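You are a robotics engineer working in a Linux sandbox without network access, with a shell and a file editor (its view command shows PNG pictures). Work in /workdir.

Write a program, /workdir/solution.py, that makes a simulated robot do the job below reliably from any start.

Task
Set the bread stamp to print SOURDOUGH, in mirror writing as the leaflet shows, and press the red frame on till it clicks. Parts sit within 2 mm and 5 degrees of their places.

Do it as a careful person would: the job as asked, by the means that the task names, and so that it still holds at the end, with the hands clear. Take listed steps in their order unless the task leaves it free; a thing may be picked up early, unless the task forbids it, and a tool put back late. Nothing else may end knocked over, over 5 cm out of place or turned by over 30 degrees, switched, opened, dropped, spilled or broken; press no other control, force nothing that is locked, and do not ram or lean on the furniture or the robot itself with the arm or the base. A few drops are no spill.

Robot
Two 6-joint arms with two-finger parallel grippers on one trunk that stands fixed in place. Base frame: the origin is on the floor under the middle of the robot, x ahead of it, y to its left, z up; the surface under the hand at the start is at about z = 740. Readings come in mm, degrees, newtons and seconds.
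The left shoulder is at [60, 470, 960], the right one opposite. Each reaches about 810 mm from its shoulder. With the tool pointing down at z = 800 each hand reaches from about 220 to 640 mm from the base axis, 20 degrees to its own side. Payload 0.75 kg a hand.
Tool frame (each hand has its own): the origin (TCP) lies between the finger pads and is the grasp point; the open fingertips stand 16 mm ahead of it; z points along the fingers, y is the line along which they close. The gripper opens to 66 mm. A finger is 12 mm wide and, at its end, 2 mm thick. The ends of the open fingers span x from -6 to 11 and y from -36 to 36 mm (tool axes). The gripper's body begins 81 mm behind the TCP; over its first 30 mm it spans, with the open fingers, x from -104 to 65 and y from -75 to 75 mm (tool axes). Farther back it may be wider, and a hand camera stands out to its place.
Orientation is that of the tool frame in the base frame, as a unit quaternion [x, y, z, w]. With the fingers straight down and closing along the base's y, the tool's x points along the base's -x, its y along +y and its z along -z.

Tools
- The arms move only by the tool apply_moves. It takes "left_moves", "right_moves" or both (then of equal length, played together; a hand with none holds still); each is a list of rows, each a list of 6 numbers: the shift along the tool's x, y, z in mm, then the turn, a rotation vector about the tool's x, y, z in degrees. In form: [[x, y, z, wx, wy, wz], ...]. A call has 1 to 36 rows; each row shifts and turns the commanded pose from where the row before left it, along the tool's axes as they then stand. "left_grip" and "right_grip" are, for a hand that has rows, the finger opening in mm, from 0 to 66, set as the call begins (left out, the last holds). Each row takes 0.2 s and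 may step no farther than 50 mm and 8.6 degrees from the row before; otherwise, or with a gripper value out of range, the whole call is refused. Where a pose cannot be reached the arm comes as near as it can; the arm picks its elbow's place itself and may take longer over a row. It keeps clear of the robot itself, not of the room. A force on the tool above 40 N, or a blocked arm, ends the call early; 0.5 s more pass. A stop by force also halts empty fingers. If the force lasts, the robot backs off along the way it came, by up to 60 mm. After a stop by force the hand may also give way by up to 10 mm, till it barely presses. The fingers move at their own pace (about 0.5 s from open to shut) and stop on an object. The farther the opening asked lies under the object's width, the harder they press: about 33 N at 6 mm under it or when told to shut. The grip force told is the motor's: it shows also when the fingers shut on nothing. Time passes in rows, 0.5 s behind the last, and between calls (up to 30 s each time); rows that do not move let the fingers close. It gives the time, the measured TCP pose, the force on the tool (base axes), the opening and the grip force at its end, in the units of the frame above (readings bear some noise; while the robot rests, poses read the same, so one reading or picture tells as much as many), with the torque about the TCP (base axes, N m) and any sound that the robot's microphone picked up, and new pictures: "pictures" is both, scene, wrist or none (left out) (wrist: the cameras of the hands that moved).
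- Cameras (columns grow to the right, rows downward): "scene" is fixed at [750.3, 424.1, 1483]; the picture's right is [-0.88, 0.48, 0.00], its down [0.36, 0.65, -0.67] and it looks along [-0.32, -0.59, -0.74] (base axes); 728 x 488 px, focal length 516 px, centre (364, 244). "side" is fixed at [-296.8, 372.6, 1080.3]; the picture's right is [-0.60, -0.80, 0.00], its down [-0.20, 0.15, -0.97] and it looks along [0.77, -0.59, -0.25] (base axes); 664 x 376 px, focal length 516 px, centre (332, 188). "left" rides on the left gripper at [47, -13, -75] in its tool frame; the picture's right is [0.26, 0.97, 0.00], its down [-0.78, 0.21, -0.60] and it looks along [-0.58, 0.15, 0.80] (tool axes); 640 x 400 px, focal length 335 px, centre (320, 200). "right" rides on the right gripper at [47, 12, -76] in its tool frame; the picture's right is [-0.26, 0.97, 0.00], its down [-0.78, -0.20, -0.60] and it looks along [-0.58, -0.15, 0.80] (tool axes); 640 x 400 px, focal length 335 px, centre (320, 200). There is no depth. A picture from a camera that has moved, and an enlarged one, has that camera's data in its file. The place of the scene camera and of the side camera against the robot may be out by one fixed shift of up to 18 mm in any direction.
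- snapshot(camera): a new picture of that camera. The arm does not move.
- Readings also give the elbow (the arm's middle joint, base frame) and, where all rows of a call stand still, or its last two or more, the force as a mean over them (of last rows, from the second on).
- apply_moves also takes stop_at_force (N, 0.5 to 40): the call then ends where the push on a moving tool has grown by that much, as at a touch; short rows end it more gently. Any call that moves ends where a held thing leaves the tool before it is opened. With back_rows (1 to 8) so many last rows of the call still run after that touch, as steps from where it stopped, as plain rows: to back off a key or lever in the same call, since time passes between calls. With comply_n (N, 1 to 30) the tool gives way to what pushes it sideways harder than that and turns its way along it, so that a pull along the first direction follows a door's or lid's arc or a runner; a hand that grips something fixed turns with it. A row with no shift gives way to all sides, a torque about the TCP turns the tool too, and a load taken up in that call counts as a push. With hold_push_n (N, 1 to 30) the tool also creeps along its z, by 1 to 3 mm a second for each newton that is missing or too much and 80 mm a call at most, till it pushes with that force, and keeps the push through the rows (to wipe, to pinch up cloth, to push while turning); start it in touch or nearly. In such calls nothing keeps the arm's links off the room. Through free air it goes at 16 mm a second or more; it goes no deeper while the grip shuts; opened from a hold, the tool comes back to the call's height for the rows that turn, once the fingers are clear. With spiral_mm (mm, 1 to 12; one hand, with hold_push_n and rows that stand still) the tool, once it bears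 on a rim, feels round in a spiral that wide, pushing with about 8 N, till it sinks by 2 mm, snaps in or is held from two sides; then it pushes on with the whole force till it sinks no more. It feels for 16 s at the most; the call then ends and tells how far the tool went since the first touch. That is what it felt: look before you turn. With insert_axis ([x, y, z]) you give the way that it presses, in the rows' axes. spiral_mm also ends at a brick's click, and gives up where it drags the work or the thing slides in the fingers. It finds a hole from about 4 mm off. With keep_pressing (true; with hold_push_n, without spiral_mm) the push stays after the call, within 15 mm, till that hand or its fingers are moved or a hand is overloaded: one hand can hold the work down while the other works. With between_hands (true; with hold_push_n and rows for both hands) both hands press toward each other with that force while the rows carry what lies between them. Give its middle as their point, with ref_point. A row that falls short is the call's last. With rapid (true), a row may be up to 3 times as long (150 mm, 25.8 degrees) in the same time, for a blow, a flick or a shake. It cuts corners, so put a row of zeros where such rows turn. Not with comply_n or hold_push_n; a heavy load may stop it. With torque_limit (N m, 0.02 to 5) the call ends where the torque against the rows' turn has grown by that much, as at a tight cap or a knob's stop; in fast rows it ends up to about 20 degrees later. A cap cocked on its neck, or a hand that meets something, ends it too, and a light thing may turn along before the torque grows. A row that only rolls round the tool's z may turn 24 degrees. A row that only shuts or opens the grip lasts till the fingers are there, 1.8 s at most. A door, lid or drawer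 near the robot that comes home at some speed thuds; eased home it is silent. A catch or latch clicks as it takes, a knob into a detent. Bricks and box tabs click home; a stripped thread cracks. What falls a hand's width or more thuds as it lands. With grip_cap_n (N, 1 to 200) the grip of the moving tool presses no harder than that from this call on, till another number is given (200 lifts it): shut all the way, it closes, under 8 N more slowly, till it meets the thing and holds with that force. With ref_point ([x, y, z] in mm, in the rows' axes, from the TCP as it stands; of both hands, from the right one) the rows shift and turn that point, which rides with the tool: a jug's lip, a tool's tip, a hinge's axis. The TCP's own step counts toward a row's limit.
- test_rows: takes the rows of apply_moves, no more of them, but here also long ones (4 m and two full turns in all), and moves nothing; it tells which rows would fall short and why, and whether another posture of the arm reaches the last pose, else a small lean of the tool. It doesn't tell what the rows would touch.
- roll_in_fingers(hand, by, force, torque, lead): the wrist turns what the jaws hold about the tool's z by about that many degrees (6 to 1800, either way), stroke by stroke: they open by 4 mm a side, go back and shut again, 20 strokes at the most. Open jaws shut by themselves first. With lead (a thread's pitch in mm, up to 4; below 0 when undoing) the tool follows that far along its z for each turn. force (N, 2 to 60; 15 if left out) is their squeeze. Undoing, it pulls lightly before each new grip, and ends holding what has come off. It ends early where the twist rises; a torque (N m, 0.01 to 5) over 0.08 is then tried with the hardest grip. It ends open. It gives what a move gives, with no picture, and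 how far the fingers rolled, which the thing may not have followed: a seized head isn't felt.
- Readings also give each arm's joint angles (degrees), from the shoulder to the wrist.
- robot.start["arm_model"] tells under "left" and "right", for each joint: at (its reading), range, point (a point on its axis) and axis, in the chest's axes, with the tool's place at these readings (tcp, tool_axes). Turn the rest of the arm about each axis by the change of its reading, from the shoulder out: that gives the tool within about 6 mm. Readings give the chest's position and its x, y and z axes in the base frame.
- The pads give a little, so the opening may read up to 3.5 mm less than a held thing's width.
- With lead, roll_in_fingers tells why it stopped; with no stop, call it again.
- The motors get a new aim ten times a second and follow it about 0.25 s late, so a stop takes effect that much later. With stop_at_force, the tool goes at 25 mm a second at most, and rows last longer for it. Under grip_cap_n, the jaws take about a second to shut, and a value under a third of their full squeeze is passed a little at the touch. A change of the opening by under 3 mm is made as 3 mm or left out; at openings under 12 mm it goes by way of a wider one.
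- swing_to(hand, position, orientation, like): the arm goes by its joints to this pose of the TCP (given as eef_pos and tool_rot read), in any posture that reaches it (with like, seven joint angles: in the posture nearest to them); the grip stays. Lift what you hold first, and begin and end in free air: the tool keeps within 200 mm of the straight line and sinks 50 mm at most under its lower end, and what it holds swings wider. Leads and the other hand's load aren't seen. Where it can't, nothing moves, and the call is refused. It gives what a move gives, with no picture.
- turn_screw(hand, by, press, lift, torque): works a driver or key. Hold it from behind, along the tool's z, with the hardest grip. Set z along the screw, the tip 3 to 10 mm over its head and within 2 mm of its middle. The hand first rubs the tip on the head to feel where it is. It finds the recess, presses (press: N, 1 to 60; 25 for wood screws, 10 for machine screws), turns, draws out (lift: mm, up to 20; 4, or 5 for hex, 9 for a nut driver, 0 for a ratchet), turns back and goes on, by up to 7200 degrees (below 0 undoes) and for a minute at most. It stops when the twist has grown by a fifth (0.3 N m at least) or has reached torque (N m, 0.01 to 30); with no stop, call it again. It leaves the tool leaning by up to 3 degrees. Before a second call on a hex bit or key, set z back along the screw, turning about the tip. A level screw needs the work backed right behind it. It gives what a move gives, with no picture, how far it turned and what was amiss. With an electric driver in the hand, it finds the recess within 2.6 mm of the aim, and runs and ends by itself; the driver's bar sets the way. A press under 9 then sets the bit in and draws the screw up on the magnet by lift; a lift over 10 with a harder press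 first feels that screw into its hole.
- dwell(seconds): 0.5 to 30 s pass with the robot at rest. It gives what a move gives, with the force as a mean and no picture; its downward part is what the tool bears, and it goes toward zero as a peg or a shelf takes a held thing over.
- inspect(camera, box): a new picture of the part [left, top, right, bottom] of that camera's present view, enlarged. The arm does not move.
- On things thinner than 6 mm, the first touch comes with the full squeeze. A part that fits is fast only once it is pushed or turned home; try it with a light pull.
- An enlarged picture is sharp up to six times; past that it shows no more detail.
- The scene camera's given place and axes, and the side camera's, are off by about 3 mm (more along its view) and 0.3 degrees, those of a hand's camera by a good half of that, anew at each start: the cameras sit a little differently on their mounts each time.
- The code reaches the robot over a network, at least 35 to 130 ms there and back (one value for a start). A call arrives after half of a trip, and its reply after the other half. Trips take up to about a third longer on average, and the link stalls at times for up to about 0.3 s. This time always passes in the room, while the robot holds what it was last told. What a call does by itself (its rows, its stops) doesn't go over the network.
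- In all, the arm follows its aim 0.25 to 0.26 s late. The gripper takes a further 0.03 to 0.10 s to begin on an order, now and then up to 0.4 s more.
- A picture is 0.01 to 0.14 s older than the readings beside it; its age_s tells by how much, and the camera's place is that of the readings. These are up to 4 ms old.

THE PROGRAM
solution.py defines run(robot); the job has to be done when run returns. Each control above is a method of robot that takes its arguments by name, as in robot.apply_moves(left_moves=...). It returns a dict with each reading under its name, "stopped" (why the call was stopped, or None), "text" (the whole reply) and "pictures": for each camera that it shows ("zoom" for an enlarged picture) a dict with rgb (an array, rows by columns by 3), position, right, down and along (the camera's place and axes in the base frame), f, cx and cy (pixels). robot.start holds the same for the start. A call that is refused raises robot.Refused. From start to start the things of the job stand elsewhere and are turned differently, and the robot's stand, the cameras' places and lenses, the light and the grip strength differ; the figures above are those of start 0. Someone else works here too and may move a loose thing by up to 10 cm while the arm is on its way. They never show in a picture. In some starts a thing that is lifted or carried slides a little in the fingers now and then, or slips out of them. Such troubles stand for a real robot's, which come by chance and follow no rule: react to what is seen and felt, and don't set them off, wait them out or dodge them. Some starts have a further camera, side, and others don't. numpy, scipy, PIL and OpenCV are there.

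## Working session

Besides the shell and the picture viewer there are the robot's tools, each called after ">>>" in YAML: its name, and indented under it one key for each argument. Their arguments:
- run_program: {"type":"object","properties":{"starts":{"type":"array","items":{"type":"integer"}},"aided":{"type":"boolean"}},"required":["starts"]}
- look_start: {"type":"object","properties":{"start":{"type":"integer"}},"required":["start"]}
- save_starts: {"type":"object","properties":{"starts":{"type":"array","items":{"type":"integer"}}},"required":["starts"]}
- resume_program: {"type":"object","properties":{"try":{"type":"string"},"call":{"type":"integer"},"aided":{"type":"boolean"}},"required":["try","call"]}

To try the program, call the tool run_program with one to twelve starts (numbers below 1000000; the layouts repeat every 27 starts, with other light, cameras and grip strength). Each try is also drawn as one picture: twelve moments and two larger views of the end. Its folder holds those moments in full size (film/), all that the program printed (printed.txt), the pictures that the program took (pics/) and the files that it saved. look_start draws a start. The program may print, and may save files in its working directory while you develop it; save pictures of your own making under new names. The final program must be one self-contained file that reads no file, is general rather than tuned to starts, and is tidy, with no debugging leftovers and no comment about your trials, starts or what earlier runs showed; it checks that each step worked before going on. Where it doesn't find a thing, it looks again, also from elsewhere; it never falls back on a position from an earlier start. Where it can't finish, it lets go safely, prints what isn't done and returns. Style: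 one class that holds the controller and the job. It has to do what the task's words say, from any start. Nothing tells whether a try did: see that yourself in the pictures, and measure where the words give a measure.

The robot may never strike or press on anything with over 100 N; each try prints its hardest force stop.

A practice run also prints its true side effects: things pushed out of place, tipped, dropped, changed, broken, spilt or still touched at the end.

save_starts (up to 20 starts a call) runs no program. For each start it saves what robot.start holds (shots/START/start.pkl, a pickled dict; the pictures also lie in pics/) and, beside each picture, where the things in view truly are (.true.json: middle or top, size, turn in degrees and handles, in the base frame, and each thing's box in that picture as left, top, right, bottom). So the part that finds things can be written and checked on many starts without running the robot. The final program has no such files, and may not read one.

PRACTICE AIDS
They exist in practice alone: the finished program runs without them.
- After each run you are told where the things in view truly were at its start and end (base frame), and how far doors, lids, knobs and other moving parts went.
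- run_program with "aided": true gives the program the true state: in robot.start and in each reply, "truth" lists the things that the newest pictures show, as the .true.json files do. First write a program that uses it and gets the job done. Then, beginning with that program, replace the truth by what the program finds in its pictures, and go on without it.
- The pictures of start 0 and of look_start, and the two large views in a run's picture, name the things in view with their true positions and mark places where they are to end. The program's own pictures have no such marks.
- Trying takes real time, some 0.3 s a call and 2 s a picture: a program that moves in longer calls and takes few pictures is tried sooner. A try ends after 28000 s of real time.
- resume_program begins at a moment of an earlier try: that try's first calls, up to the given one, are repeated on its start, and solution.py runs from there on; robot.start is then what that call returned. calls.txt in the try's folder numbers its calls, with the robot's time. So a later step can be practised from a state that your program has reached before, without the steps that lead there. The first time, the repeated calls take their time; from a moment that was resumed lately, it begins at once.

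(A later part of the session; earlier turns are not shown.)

```bash
cd /workdir && cat src/c_edges.py src/d_fit.py
```

```text
# ---------------------------------------------------------------- edges that the parts show

# An edge sample is a row: its middle (3), half its run (3), a way across it (3), and the change
# of colour expected along that way.
ANY, DARKER, MOSTLY_DARKER, LESS_RED = range(4)
UP = np.array([0.0, 0.0, 1.0])


def edge(start, end, across, kind, piece=4.0):
    start, end = np.array(start, float), np.array(end, float)
    count = max(1, round(norm(end - start) / piece))
    run = (end - start) / count
    rows = np.empty((count, 10))
    rows[:, :3] = start + (np.arange(count)[:, None] + 0.5) * run
    rows[:, 3:] = np.r_[0.4 * run, across, kind]
    return rows


def rim(half_x, half_y, corner=0.0, trim=0.0):
    """The sides of a level, rounded rectangle, each as (start, end, outward normal)."""
    sides = []
    for quarter in range(4):
        long, wide = (half_x, half_y) if quarter % 2 == 0 else (half_y, half_x)
        spin = turn(z=90 * quarter)[:3, :3]
        ends = [(long, -wide + corner + trim, 0), (long, wide - corner - trim, 0)]
        sides.append((spin @ ends[0], spin @ ends[1], spin[:, 0]))
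        for angle in np.radians([15, 45, 75]) if corner else ():
            out = np.array([np.cos(angle), np.sin(angle), 0])
            middle = np.array([long - corner, wide - corner, 0]) + corner * out
            along = 0.15 * corner * np.cross(UP, out)
            sides.append((spin @ (middle - along), spin @ (middle + along), spin @ out))
    return sides


def ring(centre, radius, kind, inward=False):
    rows = []
    for angle in np.radians(np.arange(0, 360, 45)):
        out = np.array([np.cos(angle), np.sin(angle), 0])
        rows.append(np.r_[centre + radius * out, 0.15 * radius * np.cross(UP, out), -out if inward else out, kind])
    return np.array(rows)


def glyph_mask(letter, scale, half=10.0):
    """The glyph as a picture, with rows along y and columns along x."""
    size = round(2 * half * scale)
    mask = np.zeros((size, size), np.uint8)

    def fixed(points):
        return np.round(((np.array(points) + half) * scale - 0.5) * 16).astype(np.int32)

    radius = STROKE / 2 - 0.5 / scale
    for line in map(np.array, GLYPHS[letter]):
        is_open = (line[0] != line[-1]).any()
        for k, (start, end) in enumerate(zip(line, line[1:])):
            along = (end - start) / norm(end - start) * radius
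            side = np.array([-along[1], along[0]])
            cv2.circle(mask, tuple(map(int, fixed(end))), round(radius * scale * 16), 1, -1, shift=4)
            start = start - along * (is_open and k == 0)
            end = end + along * (is_open and k == len(line) - 2)
            cv2.fillConvexPoly(mask, fixed([start + side, end + side, end - side, start - side]), 1, shift=4)
    return mask


def glyph_outline(letter, scale=40):
    """Signed distance from the glyph, with points on its outline and their outward normals."""
    mask = glyph_mask(letter, scale)
    field = ndimage.distance_transform_edt(1 - mask) - ndimage.distance_transform_edt(mask)
    field = ndimage.gaussian_filter(field / scale, 3)
    slope = np.stack(np.gradient(field)[::-1], -1) * scale
    pixels = np.vstack([c[::scale, 0] for c in cv2.findContours(mask, cv2.RETR_LIST, cv2.CHAIN_APPROX_NONE)[0]])
    normals = slope[pixels[:, 1], pixels[:, 0]]
    straight = norm(normals) > 0.97
    normals = normals[straight] / norm(normals[straight])[:, None]
    points = (pixels[straight] + 0.5) / scale - 10 - normals * field[pixels[straight, 1], pixels[straight, 0], None]
    return field, points, normals


OUTLINES = {letter: glyph_outline(letter) for letter in GLYPHS}
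FOOT_BOX = box((-FOOT[0], FOOT[0]), (-FOOT[1], FOOT[1]), (0, FOOT[2]))
BODY_BOX = box((-BODY[0], BODY[0]), (-BODY[1], BODY[1]), (0, BODY[2] - BEVEL))
GLYPH_BOX = box((-6.3, 6.3), (-7.8, 7.8), (0, GLYPH_TOP))
LETTER_SOLIDS = [planes(FOOT_BOX), planes(BODY_BOX)]
LETTER_HULL = planes(np.vstack([BODY_BOX, GLYPH_BOX]))


def on_glyph(letter, points, eye, heights, margin):
    """Which lines of sight through the points meet the glyph at any of these heights."""
    field = OUTLINES[letter][0]
    meets = np.zeros(len(points), bool)
    for z in heights:
        xy = points[:, :2] + (eye[:2] - points[:, :2]) * ((z - points[:, 2]) / (eye[2] - points[:, 2]))[:, None]
        cell = np.clip(((xy + 10) * len(field) / 20).astype(int), 0, len(field) - 1)
        meets |= field[cell[:, 1], cell[:, 0]] < margin
    return meets


def letter_edges(letter, eye):
    """The edges of a letter (of a blank one for None) that can be seen from the eye."""
    rows = []
    shoulder = BODY[2] - BEVEL
    for start, end, out in rim(*BODY[:2], trim=1.0):
        rows.append(edge(start + UP * shoulder, end + UP * shoulder, out, ANY, 2.5))
    for start, end, out in rim(*FOOT[:2], trim=0.5):
        if out @ (eye - start) > 0 or eye[2] < 0:
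            rows.append(edge(start, end, out, ANY, 2.5))
        if abs(out[1]) > 0.5:
            rows.append(edge(start + UP * FOOT[2], end + UP * FOOT[2], out, ANY, 2.5))
    for sx, sy in itertools.product((-1, 1), repeat=2):
        rows.append(edge((sx * BODY[0], sy * BODY[1], FOOT[2]), (sx * BODY[0], sy * BODY[1], shoulder), UP, ANY, 2.5))
        rows.append(edge((sx * FOOT[0], sy * FOOT[1], 0), (sx * FOOT[0], sy * FOOT[1], FOOT[2]), UP, ANY, 2.5))
        rows.append(edge((sx * FOOT[0], sy * BODY[1], FOOT[2]), (sx * FOOT[0], sy * FOOT[1], FOOT[2]), UP, ANY))
    rows = np.vstack(rows)
    for solid in LETTER_SOLIDS:
        rows = rows[~hidden(rows[:, :3], eye, solid, -0.05)]
    if letter is None or eye[2] < GLYPH_TOP + 15:
        return rows
    levels = np.linspace(BODY[2], GLYPH_TOP, 7)
    rows = rows[~on_glyph(letter, rows[:, :3], eye, levels, 0.4)]
    _, points, normals = OUTLINES[letter]
    facing = ((eye[:2] - points) * normals).sum(1) > 0
    middle = np.c_[points, np.where(facing, BODY[2], GLYPH_TOP)]
    across = np.c_[-normals, np.zeros(len(points))]
    glyph = np.c_[middle, 0.3 * np.cross(UP, across), across, np.full(len(points), DARKER)]
    return np.vstack([rows, glyph[~on_glyph(letter, middle - 0.4 * across, eye, levels, 0.2)]])


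def pocket_x(index):
    return (len(WORD) // 2 - index) * PITCH


def block_parts():
    """The block's edges that always show, and those that show only from the side they face."""
    always, sided = [], []
    for start, end, out in rim(*BLOCK[:2], BLOCK_CORNER):
        always.append(edge(start, end, out, ANY, 6))
        sided.append(edge(start - UP * BLOCK[2], end - UP * BLOCK[2], out, ANY, 12))
    for index in range(len(WORD)):
        centre = np.array([pocket_x(index), 0, 0])
        for start, end, out in rim(*MOUTH, trim=1.0):
            always.append(edge(centre + start, centre + end, -out, MOSTLY_DARKER, 6))
    for side in (-1, 1):
        always.append(ring(np.array([side * PIN[0], 0, PIN[2]]), PIN[1] - 1.0, MOSTLY_DARKER))
    return np.vstack(always), np.vstack(sided)


def pocket_walls():
    """Upper and lower edges of the pockets' walls; 'across' is the way that a wall faces."""
    upper, lower = [], []
    for index in range(len(WORD)):
        centre = np.array([pocket_x(index), 0, 0])
        for start, end, out in rim(MOUTH[0] - CHAMFER, MOUTH[1] - CHAMFER, trim=1.0):
            upper.append(edge(centre + start - UP * CHAMFER, centre + end - UP * CHAMFER, -out, DARKER, 6))
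            lower.append(edge(centre + start - UP * POCKET_DEPTH, centre + end - UP * POCKET_DEPTH, -out, DARKER, 6))
    return np.vstack(upper), np.vstack(lower)


BLOCK_TOP, BLOCK_BASE = block_parts()
WALL_TOP, WALL_BASE = pocket_walls()


def facing_part(rows, eye):
    """How squarely the face under each edge looks at the eye."""
    sight = eye - rows[:, :3]
    return (sight * rows[:, 6:9]).sum(1) / norm(sight)


def block_edges(eye):
    upper, lower = WALL_TOP.copy(), WALL_BASE.copy()
    faces = facing_part(upper, eye)
    upper[faces < 0.04, 9] = ANY
    at_rim = lower[:, :3] + (eye - lower[:, :3]) * ((POCKET_DEPTH - CHAMFER) / (eye[2] + POCKET_DEPTH))
    inside = ((np.abs(at_rim[:, 0] - np.round(lower[:, 0] / PITCH) * PITCH) < MOUTH[0] - CHAMFER)
              & (np.abs(at_rim[:, 1]) < MOUTH[1] - CHAMFER))
    lower[:, 6:9] *= -1
    return np.vstack([BLOCK_TOP, BLOCK_BASE[facing_part(BLOCK_BASE, eye) > 0.05], upper[faces > -0.45],
                      lower[inside & (faces > 0.06)]])


def pocket_pose(index):
    return shift(pocket_x(index), 0, -POCKET_DEPTH)


def stamp_edges(eye, letters):
    """The edges of the block with these letters in its first pockets."""
    rows = block_edges(eye)
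    filled = (rows[:, 2] < -0.1) & (rows[:, 2] > -BLOCK[2] + 1) & (rows[:, 0] > pocket_x(len(letters) - 0.5))
    rows = [rows[~filled]]
    for index, letter in enumerate(letters):
        own = letter_edges(letter, eye - pocket_pose(index)[:3, 3])
        own[:, :3] += pocket_pose(index)[:3, 3]
        rows.append(own[own[:, 2] > 1])
    rows = np.vstack(rows)
    for index in range(len(letters)):
        local = rows[:, :3] - pocket_pose(index)[:3, 3]
        own = (np.abs(local[:, :2]) < np.add(BODY[:2], 0.1)).all(1)
        rows = rows[own | ~hidden(local, eye - pocket_pose(index)[:3, 3], LETTER_HULL, 0.2)]
    return rows


def frame_parts():
    top = [edge(start + UP * FRAME[2], end + UP * FRAME[2], out, LESS_RED, 6)
           for start, end, out in rim(*FRAME[:2], FRAME_CORNER)]
    top += [edge(start + UP * FRAME[2], end + UP * FRAME[2], -out, LESS_RED, 5)
            for start, end, out in rim(*WINDOW, trim=0.5)]
    holes = [ring(np.array([side * PIN[0], 0, FRAME[2]]), HOLE, DARKER, inward=True) for side in (-1, 1)]
    return np.vstack(top), np.vstack(holes)


FRAME_TOP, FRAME_HOLES = frame_parts()


def frame_edges(eye):
    top = FRAME_TOP.copy()
    faces = facing_part(top, eye) > 0.04
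    top[faces, 9] = MOSTLY_DARKER
    base = top[faces]
    base[:, 2] = np.where((np.abs(base[:, :2]) < np.add(WINDOW, 0.1)).all(1), WINDOW_CHAMFER, 0)
    base[:, 6:9] *= -1
    at_top = base[:, :3] + (eye - base[:, :3]) * (FRAME[2] / eye[2])
    in_window = (np.abs(base[:, :2]) < np.add(WINDOW, 0.1)).all(1)
    return np.vstack([top, FRAME_HOLES, base[~in_window | (np.abs(at_top[:, :2]) < WINDOW).all(1)]])


# ---------------------------------------------------------------- fitting a part to pictures

def project(view, points):
    """Pixels and depths of base-frame points."""
    offset = np.asarray(points, float) - view["position"]
    depth = np.maximum(offset @ view["along"], 1.0)
    pixels = np.stack([offset @ view["right"], offset @ view["down"]], -1) * (view["f"] / depth[..., None])
    return pixels + (view["cx"], view["cy"]), depth


def in_picture(view, pixels, border=0.0):
    size = np.array(view["rgb"].shape[1::-1])
    return ((pixels > border) & (pixels < size - border)).all(-1)


def colours_at(image, pixels):
    pixels = (pixels - 0.5).astype(np.float32)
    return cv2.remap(image, pixels[..., 0], pixels[..., 1], cv2.INTER_LINEAR, borderMode=cv2.BORDER_REPLICATE)


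def edge_candidates(view, pose, rows, pivot, reach, blockers):
    """Search a picture across each edge sample. Gives the samples that can be seen, how a change of
    the pose moves them, and the offsets (mm) and strengths of the best colour steps near each."""
    points = carry(pose, rows[:, :3])
    pixels, depth = project(view, points)
    seen = in_picture(view, pixels, 4) & (depth > 20)
    for solid, margin in itertools.chain(view["fingers"], blockers):
        seen &= ~hidden(points, view["position"], solid, margin)
    run = project(view, points + rows[:, 3:6] @ pose[:3, :3].T)[0] - pixels
    seen &= norm(run) > 0.2 * norm(rows[:, 3:6]) * view["f"] / depth
    if seen.sum() < 6:
        return None
    rows, points, pixels, depth, run = rows[seen], points[seen], pixels[seen], depth[seen], run[seen]
    normal = run[:, ::-1] * (1, -1) / norm(run)[:, None]
    across = project(view, points + 0.1 * rows[:, 6:9] @ pose[:3, :3].T)[0] - pixels
    normal *= np.where((normal * across).sum(1) < 0, -1, 1)[:, None]
    pixel_mm = depth / view["f"]
    stride = max(0.7, reach / np.median(pixel_mm) / 60)
    steps = np.arange(-(count := int(reach / np.median(pixel_mm) / stride) + 5), count + 1) * stride
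    spots = pixels[:, None] + steps[:, None] * normal[:, None]
    image = view["rgb"].astype(np.float32)
    profile = np.mean([colours_at(image, spots + t * run[:, None]) for t in np.linspace(-1, 1, 7)], axis=0)
    level = ndimage.gaussian_filter1d(profile.mean(2), 2.5, axis=1) + 25
    step = 4 * ndimage.gaussian_filter1d(profile, 1.3, axis=1, order=1)
    grey = step.mean(2)
    tint = step - grey[..., None] * profile / (profile.mean(2, keepdims=True) + 5)
    size = np.sqrt(grey ** 2 + 3 * (tint ** 2).sum(2))
    red = step[..., 0] - step[..., 1]
    kind = rows[:, 9, None]
    answer = np.select([kind == DARKER, kind == MOSTLY_DARKER, kind == LESS_RED],
                       [-grey, np.where(grey < 0, size, 0.3 * size), -red], size)
    left, middle, right = answer[:, :-2], answer[:, 1:-1], answer[:, 2:]
    peak = (middle > left) & (middle >= right) & (middle > 0) & in_picture(view, spots[:, 1:-1], 2)
    contrast = np.where(peak, middle / level[:, 1:-1], 0.0) ** 2
    strength = contrast / (contrast + np.where(kind == DARKER, 0.1, 0.06) ** 2)
    offset = steps[1:-1] + stride * 0.5 * (left - right) / np.minimum(left - 2 * middle + right, -1e-6)
    best = np.argsort(-contrast, axis=1)[:, :3 + int(reach)]
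    pull = (normal @ [view["right"], view["down"]]
            - ((pixels - (view["cx"], view["cy"])) * normal).sum(1)[:, None] / view["f"] * view["along"])
    pull = pull @ pose[:3, :3]
    motion = np.c_[pull, np.radians(np.cross(rows[:, :3] - pivot, pull))]
    return (rows, motion, np.take_along_axis(offset, best, 1) * pixel_mm[:, None],
            np.take_along_axis(strength, best, 1), pixel_mm)


def fit_part(views, edges, pose, pivot=(0, 0, 0), doubt=(8, 4), reaches=(4, 1.5, 0.8), blockers=()):
    """Move a part's pose till its edges lie on the pictures' edges.

    doubt is how far off the given pose may be (mm, degrees); reaches are the search widths of the
    rounds. Gives the pose, the share of the visible edge samples that were found, and those samples
    with how well each was found.
    """
    first, pivot = pose, np.array(pivot, float)
    prior = 1 / np.repeat(doubt, 3) ** 2
    chance = np.random.default_rng(0)
    for round_, reach in enumerate(reaches):
        found = [edge_candidates(view, pose, edges(carry(inv(pose), view["position"])), pivot, reach, blockers)
                 for view in views]
        found = [each for each in found if each is not None]
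        if not found:
            return first, 0.0, np.zeros((0, 11))
        rows, motion, offset, strength, pixel_mm = (np.concatenate(part) for part in zip(*found))
        so_far = twist(inv(first @ shift(*pivot)) @ pose @ shift(*pivot))
        sharp = np.maximum(0.8 * pixel_mm, 0.12)
        tries = np.zeros((40 if round_ == 0 else 8 if reach > 1 else 1, 6))
        tries[1:, :3] = chance.uniform(-0.8, 0.8, (len(tries) - 1, 3)) * reach * (1, 1, 0.3)
        tries[1:, 5] = chance.uniform(-0.5, 0.5, len(tries) - 1) * min(doubt[1], reach)
        for slack in np.geomspace(0.35 * reach, 0.1, 9):
            width = np.maximum(sharp, slack)
            miss = offset - (tries @ motion.T)[..., None]
            vote = strength * np.exp(-0.5 * (miss / width[:, None]) ** 2)
            share = vote / (vote.sum(2, keepdims=True) + 0.15) / (9 * width[:, None] ** 2)
            normal = (share.sum(2)[:, None] * motion.T) @ motion + np.diag(prior)
            wish = (share * miss).sum(2) @ motion - prior * (so_far + tries)
            tries += np.linalg.solve(normal, wish[..., None])[..., 0]
        miss = offset - (tries @ motion.T)[..., None]
        hits = (strength * np.exp(-0.5 * (miss / (sharp[:, None] + 0.05 * reach)) ** 2)).max(2)
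        best = np.argmax(hits.sum(1) - 2 * ((so_far + tries) ** 2) @ prior)
        pose = pose @ shift(*pivot) @ untwist(tries[best]) @ shift(*-pivot)
    return pose, hits[best].mean(), np.c_[rows, hits[best]]


def evidence(fit):
    return (fit[2][:, 10] - 0.45).sum()


def letter_scores(samples):
    """How well the glyph of each pocket's letter was found among the stamp's edge samples."""
    glyphs = samples[samples[:, 2] > BODY[2] - POCKET_DEPTH - 0.1]
    pockets = len(WORD) // 2 - np.round(glyphs[:, 0] / PITCH).astype(int)
    return np.bincount(pockets, glyphs[:, 10], len(WORD)) / np.maximum(np.bincount(pockets, None, len(WORD)), 8)


def locate_slab(view, edges, guess, pivot, blockers=()):
    """The pose of the block or the frame from a rough guess, or None. Since they look much the same
    all along, the fit has to beat those that lie farther on."""
    fits = []
    for across, along in itertools.product((0, -10, 10, -20, 20), (0, -10, 10)):
        fits.append(fit_part([view], edges, guess @ shift(along, across), pivot, (12, 4), (11, 4, 1.5, 0.8), blockers))
        if fits[-1][1] > 0.65 and evidence(fits[-1]) > 15:
            break
    nearest = max(fits, key=evidence)[0]
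    fits = [fit_part([view], edges, nearest @ shift(k * PITCH / 3), pivot, (4, 1), (4, 1.5, 0.8), blockers)
            for k in range(-9, 10)]
    best = max(fits, key=evidence)
    second = max((fit for fit in fits if norm((fit[0] - best[0])[:3, 3]) > PITCH / 2), key=evidence, default=best)
    DEBUG("pitch", [round(evidence(fit)) for fit in (second, best)], round(best[1], 2))
    return best[0] if best[1] > 0.55 and evidence(best) > max(10, evidence(second) + 5) else None


def locate_fallen_frame(view, guess, pivot):
    """The pose of a frame that may lie on other things or stand on its edge, from a rough guess, or None.
    The side that faces the camera counts as its top."""
    middle = shift(z=FRAME[2] / 2)
    leans = [*itertools.product((0, -30, 30), (0, -14, 14)), *itertools.product((-90, -60, 60, 90), [0])]
    starts = [guess @ middle @ turn(roll, pitch) @ inv(middle) for roll, pitch in leans]
    fits = [fit_part([view], frame_edges, start, pivot, (25, 12), (14, 8, 4, 1.5, 0.8))
            for start in starts if carry(inv(start), view["position"])[2] > 0]
    return locate_slab(view, frame_edges, max(fits, key=evidence)[0], pivot)


def shows_underside(view, pose):
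    """Whether a close picture of an end of the frame shows the side on which its holes are countersunk."""
    def outline(eye):
        rows = frame_edges(eye)
        return rows[(np.abs(rows[:, :2]) > np.subtract(FRAME[:2], 3.0)).any(1)]

    pose, outline_score, _ = fit_part([view], outline, pose, (0, 0, 0), (1.0, 0.7), (2, 0.8))
    _, score, samples = fit_part([view], lambda eye: FRAME_HOLES, pose, (0, 0, 0), (0.15, 0.02), (0.5,))
    DEBUG("hole", round(outline_score, 2), round(score, 2), len(samples))
    return outline_score > 0.5 and len(samples) > 0 and score < 0.35


def moved_view(pose, view):
    """The same picture with its camera carried by a pose."""
    axes = {name: pose[:3, :3] @ view[name] for name in ("right", "down", "along")}
    return {**view, **axes, "position": carry(pose, view["position"])}


def zoom_box(view, pixels):
    """A part of the picture that has its shape and holds these pixels."""
    size = np.array(view["rgb"].shape[1::-1])
    low, high = np.clip(pixels.min(0), 0, size), np.clip(pixels.max(0), 0, size)
    span = size * np.clip(((high - low) / size).max(), 1 / 5, 1)
    corner = np.clip((low + high - span) / 2, 0, size - span)
    return [int(value) for value in np.r_[corner, corner + span].round()]
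```

```bash
cd /workdir && cat src/f_find.py dev/dbg.py dev/full.py dev/ed.py dev/brief.py dev/late.sh dev/show.py
```

```text
# ---------------------------------------------------------------- finding things in pictures

CELL = 4.0
MAP_LOW = np.array([240.0, -700.0])
MAP_SHAPE = (140, 270)


def table_grid(height, step=CELL):
    """Points over the whole table map, at a height above the table; rows run along x."""
    cells = np.indices(np.multiply(MAP_SHAPE, CELL / step).astype(int)).transpose(1, 2, 0)
    return np.dstack([MAP_LOW + (cells + 0.5) * step, np.full(cells.shape[:2], TABLE_Z + height)])


def map_values(table_map, points):
    cells = np.clip(((points[..., :2] - MAP_LOW) / CELL).astype(int), 0, np.subtract(MAP_SHAPE, 1))
    return table_map[cells[..., 0], cells[..., 1]]


def clear_mask(view, shapes, border=5):
    """Where a picture is not covered by these solids."""
    mask = np.ones(view["rgb"].shape[:2], np.uint8)
    for corners in shapes:
        cv2.fillConvexPoly(mask, cv2.convexHull(project(view, corners)[0].astype(np.int32)), 0)
    return ndimage.minimum_filter(mask, 2 * border + 1)


def shows(view, points, steepest=62.0, border=2):
    """Which points a picture shows, from no flatter than this angle off the upright."""
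    pixels, depth = project(view, points)
    sight = view["position"] - points
    inside = in_picture(view, pixels, border) & (sight[..., 2] > np.cos(np.radians(steepest)) * norm(sight))
    columns, rows = np.where(inside[..., None], pixels, 0).astype(int).T
    return inside & (view["clear"][rows, columns].T > 0)


def sampled(view, points, blur=0.0):
    image = view["rgb"].astype(np.float32)
    return colours_at(cv2.GaussianBlur(image, (0, 0), blur) if blur else image, project(view, points)[0])


def tints(view, height):
    """Map of how much redder and how much more saturated than the table a picture is, and where it can tell."""
    points = table_grid(height)
    shown = shows(view, points)
    red, green, blue = np.log(sampled(view, points, 1.0) + 4).transpose(2, 0, 1)
    redness, saturation = red - green - 0.57 * (green - blue), red - blue
    middle = shown & (np.abs(points[..., 0] - 450) < 190) & (np.abs(points[..., 1] + 150) < 450)
    if middle.sum() < 200:
        return redness, saturation, shown & False
    wood = middle & (saturation > np.percentile(saturation[middle], 25)) & (green > np.percentile(green[middle], 20))
    return redness - np.median(redness[wood]), saturation - np.median(saturation[wood]), shown


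def bare_table(view):
    """Map of where a picture shows bare table (1), something else (-1) or nothing (0)."""
    redness, saturation, shown = tints(view, 0.0)
    return shown * np.where((np.abs(redness) < 0.07) & (np.abs(saturation) < 0.2), 1, -1)


def slab_guesses(view, name, height, filled=False):
    """Rough poses of the block or the frame at a height above the table, from where a picture shows
    its colour. The middle of a block that has letters in it may have any colour."""
    half_x, half_y, _ = BLOCK if name == "block" else FRAME
    window = WINDOW if name == "frame" else (WINDOW[0], MOUTH[1]) if filled else (0, 0)
    redness, _, shown = tints(view, height + FRAME[2] * (name == "frame") - 2)
    share = np.clip((redness - 0.04) / 0.08, 0, 1) * (redness < 0.55) if name == "block" else redness > 0.55
    votes = np.float32(shown * (2.0 * share - 0.7))
    x, y = (np.indices((71, 71)) - 35) * CELL
    best = np.full(MAP_SHAPE, -np.inf)
    angles = np.zeros(MAP_SHAPE)
    for angle in np.arange(-180, 0, 4.0):
        along, across = np.abs(np.tensordot(turn(z=-angle)[:2, :2], [x, y], 1))
        outer = np.clip(0.5 - np.maximum(along - half_x, across - half_y) / CELL, 0, 1)
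        solid = outer * np.clip(0.5 + np.maximum(along - window[0], across - window[1]) / CELL, 0, 1)
        around = (np.maximum(along - half_x, across - half_y) < 10) - (solid if name == "frame" else outer)
        score = cv2.filter2D(votes, -1, np.float32((solid - 0.5 * around) / solid.sum()),
                             borderType=cv2.BORDER_CONSTANT)
        angles[score > best] = angle
        best = np.maximum(best, score)
    peaks = np.argwhere((best == ndimage.maximum_filter(best, 15)) & (best > 0.45))
    peaks = sorted(map(tuple, peaks), key=lambda cell: -best[cell])[:3]
    return [shift(*table_grid(height)[cell]) @ turn(z=angles[cell]) for cell in peaks]


def red_bars(view):
    """Level poses along whatever long red things a picture shows."""
    redness, _, shown = tints(view, FRAME[1])
    red = shown & (redness > 0.55)
    labels, count = ndimage.label(ndimage.binary_dilation(red, iterations=2))
    bars = [cv2.minAreaRect(np.float32(table_grid(0.0)[red & (labels == k + 1), :2])) for k in range(count)]
    return [shift(*middle, TABLE_Z + FRAME[1] - FRAME[2] / 2) @ turn(z=angle + 90 * np.argmax(sides))
            for middle, sides, angle in bars if max(sides) > 1.2 * FRAME[0]]


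GLYPH_STEP = 0.75
GLYPH_HALF = 16


def glyph_patterns():
    """Every glyph at every ten degrees, as zero-mean patterns with the masks of their faces."""
    x, y = (np.indices((2 * GLYPH_HALF + 1,) * 2).reshape(2, -1) - GLYPH_HALF) * GLYPH_STEP
    labels, patterns, masks = [], [], []
    for letter, (field, _, _) in OUTLINES.items():
        for angle in range(0, 180 if letter in SYMMETRIC else 360, 10):
            u, v = turn(z=-angle)[:2, :2] @ [x, y]
            mask = (np.abs(u) < BODY[0] - 0.3) & (np.abs(v) < BODY[1] - 0.3)
            distance = ndimage.map_coordinates(field, (np.array([v, u]) + 10) * len(field) / 20, order=1)
            pattern = np.clip(distance - 0.2, -0.9, 0.9)
            pattern = mask * (pattern - pattern[mask].mean())
            labels.append((letter, angle))
            patterns.append(pattern / norm(pattern))
            masks.append(mask)
    return labels, np.array(patterns, np.float32), np.array(masks, np.float32)


GLYPH_LABELS, GLYPH_PATTERNS, GLYPH_MASKS = glyph_patterns()


def glyph_matches(view, pose, span, letters=GLYPHS):
    """How well each glyph matches near a letter's pose: (likeness, letter, pose), the best first."""
    count = int(span / GLYPH_STEP)
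    x, y = (np.indices((2 * (count + GLYPH_HALF) + 1,) * 2) - count - GLYPH_HALF) * GLYPH_STEP
    points = carry(pose, np.dstack([x, y, np.full(x.shape, GLYPH_TOP - 1.3)]))
    pixels_per_step = GLYPH_STEP * view["f"] / project(view, pose[:3, 3])[1]
    grey = np.sqrt(sampled(view, points, 0.4 * pixels_per_step).mean(2))
    windows = np.lib.stride_tricks.sliding_window_view(grey - grey.mean(), (2 * GLYPH_HALF + 1,) * 2)
    windows = windows.reshape(-1, GLYPH_PATTERNS.shape[1])
    chosen = [k for k, (letter, _) in enumerate(GLYPH_LABELS) if letter in letters]
    masks = GLYPH_MASKS[chosen]
    spread = windows ** 2 @ masks.T - (windows @ masks.T) ** 2 / masks.sum(1)
    likeness = windows @ GLYPH_PATTERNS[chosen].T / np.sqrt(np.maximum(spread, 0) + 0.05 * masks.sum(1))
    best = {}
    for k in np.argsort(likeness.max(0)):
        letter, angle = GLYPH_LABELS[chosen[k]]
        place = (np.array(divmod(likeness[:, k].argmax(), 2 * count + 1)) - count) * GLYPH_STEP
        best[letter] = likeness[:, k].max(), letter, pose @ shift(*place) @ turn(z=angle)
    return sorted(best.values(), key=lambda match: -match[0])


def dark_spots(view):
    """Places on the table where a picture shows small dark marks at the height of the glyphs."""
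    points = table_grid(GLYPH_TOP - 1.3, 1.0)
    grey = sampled(view, points).mean(2) + 5
    shown = shows(view, points[2::4, 2::4])
    darkness = 1 - grey / cv2.morphologyEx(grey, cv2.MORPH_CLOSE, np.ones((11, 11), np.uint8))
    darkness = cv2.GaussianBlur(darkness, (0, 0), 4.5)[2::4, 2::4]
    peaks = (darkness == ndimage.maximum_filter(darkness, 5)) & (darkness > 0.1)
    return table_grid(0.0)[peaks & ndimage.binary_erosion(shown)]


def fit_letter(view, letter, pose, doubt, reaches, blockers=()):
    return fit_part([view], lambda eye: letter_edges(letter, eye), pose, (0, 0, 22), doubt, reaches, blockers)[:2]


def read_letter(view, pose, span, letters=GLYPHS):
    """The letter that stands near a pose, as (letter, pose), or None."""
    matches = glyph_matches(view, pose, span, letters)
    fits = []
    for likeness, letter, guess in matches[:3]:
        if likeness < max(0.45, matches[0][0] - 0.12):
            break
        # A round glyph seen at a slant tells little of its heading.
        for angle in (0, 30, -30, 60, -60, 90) if letter == "O" else (0, 20, -20):
            fitted, score = fit_letter(view, letter, guess @ turn(z=angle), (10, 5), (3, 1.5, 1.0, 0.5))
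            fits.append((score + likeness, score, letter, fitted))
            if score > 0.7:
                break
    _, score, letter, fitted = max(fits, key=lambda fit: fit[0], default=(0, 0, None, None))
    return (letter, fitted) if score > 0.55 else None

import pickle,time,glob
np.set_printoptions(precision=2,suppress=True,linewidth=200)
import builtins
def print(*a):
    with open('dbg.txt','a') as f: builtins.print(*a,file=f)
    if str(a[0]).startswith(('END','Done','Not done')): builtins.print(*a)
def DEBUG(*a): print('      ',*a)
class Counted:
    def __init__(s,robot): s.r=robot; s.n=0; s.start=robot.start; s.Refused=robot.Refused
    def __getattr__(s,name):
        def call(**k):
            s.n+=1; r=getattr(s.r,name)(**k)
            heard=[l for l in r.get('text','').split('\n') if any(w in l.lower() for w in ('sound','heard','click','thud'))]
            if heard or r.get('stopped'): print('HEARD',s.n,heard,r.get('stopped'),{k:v for k,v in r.items() if 'sound' in k})
            return r
        return call
class Dev(StampSetter):
    def __init__(s,robot,resume=None):
        s.n=0; s.log=[]
        if resume:
            s.clicked=s.framed=False; s.missing=None; s.failures=[]; s.upside_down=False; s.spares=[]; s.unchecked=[]; s.__dict__.update(pickle.load(open(resume,'rb'))); s.robot=Counted(robot); s.robot.n=int(resume[-7:-4])
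            if 'left_eef_pos' in robot.start: s.note(robot.start)
        else: super().__init__(Counted(robot))
    def checkpoint(s,what):
        print('      checkpoint',s.robot.n,what)
        d={k:v for k,v in s.__dict__.items() if k not in('robot','outlooks','overviews','log')}
        d['state']={k:v for k,v in s.state.items() if k!='pictures'}
        pickle.dump(d,open(f'ck{s.robot.n:03d}.pkl','wb'))
    def view(s,hand,points=None):
        v=super().view(hand,points); s.n+=1; v['n']=s.n
        pickle.dump({**v,'clear':np.packbits(v['clear']),'rgb':cv2.imencode('.png',v['rgb'])[1],'tool':s.pose(hand),'read':s.reading[hand],'width':s.width(hand),'hand':hand,'load':s.load,'block':s.block,'frame':s.frame,'seated':s.seated},open(f'v{s.n:03d}.pkl','wb'))
        return v
    def follow(s,hand,path,grip=None,**o):
        q0=joint_angles(s.reading[hand],s.shoulder[hand]); a0=joint_angles(s.aim[hand],s.shoulder[hand])
        super().follow(hand,path,grip,**o); r=True
        q=joint_angles(s.reading[hand],s.shoulder[hand]); a=joint_angles(s.aim[hand],s.shoulder[hand])
        s.log.append((hand,s.state['t'],q0,a0,np.array(path),a,q,s.state[hand+'_contact_force'],r,s.width(hand),s.load and s.load['name'],0))
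        e=s.reading[hand][:3,3]-tool_pose(path[-1],s.shoulder[hand])[:3,3]
        print(f"   t={s.state['t']:.1f} #{s.robot.n} {hand[0]} n={len(path)} err",e,'q',q-path[-1],'F',s.state[hand+'_contact_force'])
    def debug(s,*a):
        if a[0]=='survey': s.overviews=a[1]
        else: print(f'      v{s.n}',*a)
    def step(s):
        s.checkpoint('step'); return super().step()
    def survey(s):
        super().survey()
        print('SURVEY t',s.state['t'],' '.join(f"{l['name']}:{l['pose'][0,3]:.0f},{l['pose'][1,3]:.0f},{heading(l['pose']):.0f}" for l in s.parts()))
        pickle.dump((s.overviews,s.letters,s.block,s.frame),open('ov.pkl','wb'))
    def take(s,hand,part,grasp):
        g=grasp@DOWN; tilt=np.degrees(np.arcsin(grasp[2,0])); spin=np.degrees(np.arctan2(-grasp[0,1],grasp[1,1]))
        print('TAKE',hand,part['name'],part['pose'][:2,3].round(),round(heading(part['pose'])),f'spin {spin:.0f} tilt {tilt:.0f} x {grasp[0,3]:.0f}','q',s.joints_for(hand,part['pose']@grasp).round(),'cpu',round(time.process_time(),1))
        super().take(hand,part,grasp); print('   width',s.width(hand))
    def sight_load(s,view):
        g=s.load['grip']; r=super().sight_load(view); d=twist(inv(g)@s.load['grip'])
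        if np.abs(d).max()>.7: s.debug('load moved',d)
        return r
    def dump(s): pickle.dump(s.log,open('log.pkl','wb'))
def run(robot):
    s=Dev(robot)
    try: s.work()
    finally: s.dump(); print('END',s.seated,s.framed,s.clicked,s.state['t'])
def sub(path, old, new, count=1):
    path=path if '/' in path else __import__('glob').glob(f'/workdir/src/{path}_*.py')[0]
    s=open(path).read(); assert old in s, (path, old); open(path,'w').write(s.replace(old,new,count))
def cut(path, start, end, new):
    """replace from start up to (not including) end"""
    path=path if '/' in path else __import__('glob').glob(f'/workdir/src/{path}_*.py')[0]
    s=open(path).read(); i=s.index(start); j=s.index(end,i+1) if end else len(s)
    open(path,'w').write(s[:i]+new+s[j:])
import sys,re,glob
for f in sorted(glob.glob(f'/workdir/runs/{sys.argv[1]}*/dbg.txt')):
  print('=====',f.split('/')[-2]); line=''
  for l in open(f):
    l=l.rstrip()
    m=re.match(r'\s+v(\d+) off \[(.*)\]',l)
    if m:
        v=[float(x) for x in m[2].split()]
        if abs(v[0])+abs(v[1])<20 and v[2]<28: line+=f' ({v[0]:.1f},{v[1]:.1f},{v[2]:.1f}'+(f' r{v[3]:.0f},{v[4]:.0f},{v[5]:.0f}' if max(map(abs,v[3:]))>2 else '')+')'
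        else: line+=f' v{m[1]}' if not re.search(r' v\d+$',line) else ''
    elif 'wiggle' in l: line+='W'
    elif 'checkpoint' in l: ck=l.split()[1]
    elif l.startswith('   t='):
        m=re.search(r'F \[(.*?)\](.*)',l); F=[float(x) for x in m[1].split(',')]
        if F[2]>9: line+=f' F{F[2]:.0f}'
    elif l.startswith('   width'): line+=' w'+l.split()[-1]
    elif ' seated [' in l:
        v=[float(x) for x in re.search(r'\[(.*)\]',l)[1].split()]; v=[x for x in v if x>0]; line+=f' s{v[-1] if v else 0:.2f}'
    elif 'pitch [' in l:
        m=re.search(r'\[(.*)\] (.*)',l); e=sorted(map(int,m[1].split(','))); line+=f' p{e[-1]}/{e[-2]}'
    elif 'load moved' in l:
        v=[abs(float(x)) for x in re.search(r'\[(.*)\]',l)[1].split()]
        if max(v[:3])>2.5 or max(v[3:])>4: line+=' LM'+re.sub(r'\s+',' ',re.search(r'\[(.*)\]',l)[0])
    elif re.match(r'\s+v\d+ (load|block|frame in)',l) or not l or l.startswith('SURVEY'): pass
    elif re.match(r'\s+v\d+ (touch|pressed)',l): line+=' '+re.sub(r'\s+',' ',l.split(None,1)[1])
    elif l.startswith('TAKE'):
        print(line); line=f'#{ck} '+re.sub(r'\s+',' ',re.sub(r' q .*','',l[5:])).replace('left','L').replace('right','R').replace('spin ','s').replace('tilt ','t')
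    else: print(line); line=l[:200]
  print(line)
# late.sh <run glob> : the log from the first take of the frame on
for d in /workdir/runs/$1; do echo "== $(basename $d)"; awk '/TAKE .* frame/{p=1} p||/Setback/' $d/dbg.txt | grep -v -E "^   t=|v[0-9]+ block |off \[|frame in hand|load moved|pitch|touch|pressed|wiggle" | sed -E 's/ +/ /g; s/ q \[.*//; s/ checkpoint ([0-9]+) step/#\1/; s/([0-9])\.[0-9]+/\1/g; s/Setback: /!/' | tr '\n' ' ' | sed 's/#/\n#/g' | cut -c1-170 | uniq -f1; echo; done
exec(open('/workdir/dev/lib.py').read())
# show.py run:n,n run:n ... [cols]
ims=[]
for a in sys.argv[1:-1]:
    run,ns=a.split(':')
    for n in map(int,ns.split(',')):
        v=loadv(run,n); ims.append(text(cv2.resize(v['rgb'],(480,300),interpolation=cv2.INTER_AREA),f'{run} v{n}'))
tile(ims,int(sys.argv[-1]))
```

```bash
cd /workdir && cat dev/lib.py | head -60; python3 dev/brief.py 029_start63 | cut -c1-260 | head -50; python3 dev/show.py 029_start63:98,121,177,164,239,260 3
```

```text
import glob,pickle,sys,json,time,os
for f in sorted(glob.glob('/workdir/src/[a-g]_*.py')): exec(compile(open(f).read(),f,'exec'))
np.set_printoptions(precision=2,suppress=True,linewidth=200)
def draw(view,pose,rows,im=None,k=1):
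    if im is None: im=cv2.resize(view['rgb'],None,fx=k,fy=k,interpolation=cv2.INTER_CUBIC)
    a=project(view,carry(pose,rows[:,:3]-rows[:,3:6]))[0]*k-.5;b=project(view,carry(pose,rows[:,:3]+rows[:,3:6]))[0]*k-.5
    for i,(p,q) in enumerate(zip(a,b)):
        if np.abs(p).max()>5000: continue
        h=rows[i,10] if rows.shape[1]>10 else 1
        cv2.line(im,tuple((p*16).astype(int).tolist()),tuple((q*16).astype(int).tolist()),(0,255,0) if h>0.4 else (255,0,255),1,cv2.LINE_AA,4)
    return im
def tile(ims,cols,out='/tmp/a.png',k=1):
    if k!=1: ims=[cv2.resize(i,None,fx=k,fy=k,interpolation=cv2.INTER_AREA) for i in ims]
    h=max(i.shape[0] for i in ims);w=max(i.shape[1] for i in ims); M=np.zeros((h*((len(ims)+cols-1)//cols),w*cols,3),np.uint8)
    for n,i in enumerate(ims):
        if i.ndim==2: i=np.dstack([i]*3)
        M[n//cols*h:n//cols*h+i.shape[0],n%cols*w:n%cols*w+i.shape[1]]=i
    cv2.imwrite(out,M[...,::-1])
def text(im,s,y=14):
    cv2.putText(im,s,(3,y),0,.5,(0,0,0),3); cv2.putText(im,s,(3,y),0,.5,(255,255,0),1); return im
def loadv(run,n):
    d=run if os.path.isdir(str(run)) else glob.glob(f'/workdir/runs/{run}*')[0]
    v=pickle.load(open(f'{d}/v{n:03d}.pkl','rb')); v['rgb']=cv2.imdecode(v['rgb'],1)
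    if v['clear'].ndim==1: v['clear']=np.unpackbits(v['clear']).reshape(v['rgb'].shape[:2])
    return v

def DEBUG(*a): print('      ',*a)

def camera_pose(view):
    pose = shift(*view["position"])
    pose[:3, :3] = Rotation.from_matrix(np.c_[view["right"], view["down"], view["along"]]).as_matrix()
    return pose
===== 029_start63
 p108/66 p74/71 p60/32
#54 R S [405. -31.] 118 s180 t-0 x 0 w17.8 p-14/-15 p0/0 p0/0
Setback: the block is not where it was p67/52 F11
#84 R S [ 300. -160.] 0 s-0 t10 x 2 w17.8 p19/2 v46 (4.5,-4.0,27.0) (0.2,0.2,17.8) (0.2,0.3,4.6) (0.5,-0.2,0.4) s0.87
#111 R O [376. 27.] 52 s-0 t-15 x -3 w17.8 p70/16 v56 (-5.9,4.1,27.3) (-1.6,-1.9,18.6) (-1.2,-0.2,10.5) (-0.4,-0.3,10.5) (1.2,-0.9,6.9)W (-0.1,0.6,1.2) s0.70
#140 R U [ 332. -322.] 50 s-0 t20 x 4 w17.8 p109/34 v67 (5.3,-3.7,26.8) (2.1,1.0,15.5) (1.4,-0.9,8.6) (0.9,-0.0,9.5) (-0.7,1.7,6.9) (0.3,1.4,11.2 r2,-2,0) (1.2,-0.8,10.9) (0.0,0.7,11.4 r2,-2,0) (0.4,1.1,3.8 r2,-1,0) (0.2,1.4,0.3 r2,-1,0) s0.78
#179 R R [ 381. -189.] 72 s-0 t25 x 5 w17.8 p136/47 v83 (1.0,0.8,17.0) (0.2,-0.2,2.4) (-0.4,0.3,0.7) s0.85
#206 R D [399. -83.] -118 s90 t-0 x -0 w15.9
#222 R D [420. -40.] 180 s180 t-30 x 6 w17.8 p107/24 v96 (9.0,0.6,27.1)
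Setback: the block cannot be made out p140/67
#251 R D [ 372. -160.] 120 s-0 t30 x 5 w17.8 p10/8 p72/46 v106 (-3.1,-1.3,18.4) (-4.5,-0.3,15.0) (-5.3,-2.9,9.9) (-3.5,-3.7,15.6) (-3.4,-1.9,13.3) (-3.0,-2.3,12.3 r1,-3,0) (-2.7,-2.0,11.0 r2,-3,0) (-2.2,-2.0,10.6 r2,-4,0) (-1.2,-2.1,10.6 r3,-5,1) (0.8,-1.1,11.
Setback: the block cannot be made out p55/14 p70/-8 p34/-59 p51/5 p111/7
#346 L O [498. 170.] 85 s-0 t30 x 5 w17.8 p58/33 v154 (5.6,4.5,25.9) (2.5,0.6,15.5) (1.5,0.0,10.9) (-0.8,-0.6,10.3) (-0.7,-1.0,5.6) (-0.8,-1.4,3.1)W (-0.5,-1.3,2.1 r-1,3,-0)W (-0.6,-1.3,2.1 r-1,3,-0)W (-0.6,-1.3,2.3 r-1,3,-0)
Setback: the O would not go into its place
#392 L O [420. 8.] 180 s180 t-30 x 6 w17.8 LM[-2.96 0.03 0.47 0.2 0.49 0.5 ] p27/14 p51/34 v170 (0.9,1.3,16.1) (0.5,-0.1,8.1)W (1.2,1.1,7.1)W (-0.3,0.4,0.5)
Setback: the block cannot be made out p133/57
#429 L U [574. 104.] -36 s-0 t-20 x -4 w17.8 LM[-0.58 -0.44 -3.42 0.06 1.96 0.28] p76/29 v183 (-1.4,-0.6,15.9) (-2.1,-1.1,8.0) (-0.2,-0.1,12.0) (0.0,-0.3,2.4) (-0.0,-0.2,0.6) s0.63
#459 R G [ 379. -412.] 129 s-90 t7 x -0 w15.9
#477 L G [420. -16.] 0 s-0 t-25 x -5 w17.8 p122/54 v197 (-2.1,0.0,15.6) (-0.5,0.5,10.3) (0.2,-0.3,3.7) (-0.1,-0.3,0.6 r-1,2,-0) s0.68
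#507 R H [ 286. -254.] 25 s-0 t7 x 1 w17.8 F10
#525 L H [420. -16.] -90 s-0 t-20 x -4 w17.8 p124/32 v210 (0.4,-0.3,16.9) (0.8,0.8,6.9)W (0.1,0.0,1.1) s0.80
#552 R frame [ 589. -247.] -94 s180 t-25 x 20 p87/67 w42.9
       hole 0.94 0.89 8
DROP mode 1 [331. -57. 823.   1.  -2. 104.]
Setback: dropped on purpose
Setback: the frame is not in the fingers p111/70 p111/58
      v222 fallen [378.16 -47.11 740.62   1.96   0.93 -74.83] [  24.41 -138.78  -29.38    0.61    1.93   19.09]
#574 R frame [378. -47.] -75 s180 t-25 x 5 p62/42 w42.9
       hole 0.92 0.22 8
Setback: the frame is upside down F10
#592 L frame [396. -64.] -90 s-90 t38 x -104 p110/72 w18.1 F20 p113/65 p195/95
      v231 fallen [563.98 158.96 741.28   5.11  -1.01 -31.39] [-179.5    48.81  -28.72    4.48    2.97   58.06]
#616 L frame [564. 159.] -31 s-0 t-7 x -19 p139/94 w42.9 LM[ 8.79 -1.35 -2.98 -0.2 4.47 -0.11] F10
#632 R frame [396. 80.] 60 s-0 t-25 x -20 p63/42 w42.9
       hole 0.96 0.93 8
DROP mode 0 [551.   3. 825.   2.  -7.  81.]
Setback: dropped on purpose
Setback: the frame is not in the fingers p71/48 p158/12
      v240 fallen [ 625.17   -6.63  727.6     3.27   -4.19 -101.04] [-25.85  99.01 -42.4    4.64  -0.43  -7.79]
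#652 R frame [625. -7.] -101 s-0 t35 x 96 p72/51 p35/16 w42.9 LM[-0.52 2.28 -9.86 -1.42 -4.22 -1.31]
#670 R frame [420. 32.] -90 s180 t-25 x 20 p66/47 w42.9
       hole 0.9 0.19 8
Setback: the frame is upside down F11
#689 R frame [420. 8.] -90 s-90 t38 x 104 p88/63 w18.1 F12 p124/80 p0/0
      v253 fallen [ 419.56 -488.21  743.12   -1.71   -0.62 -151.85] False
#713 R frame [ 420. -488.] -152 s-0 t-25 x -20 p57/38 w43.3
       hole 0.96 0.95 8 p13/8 p5/4 LM[-0.17 0.05 -2.95 -1.59 4.07 -0.26] p-13/-31
Setback: the block is not where it was p227/91 F24
#749 R frame [ 324. -424.] -90 s180 t-25 x 20 p70/50 w42.9
```

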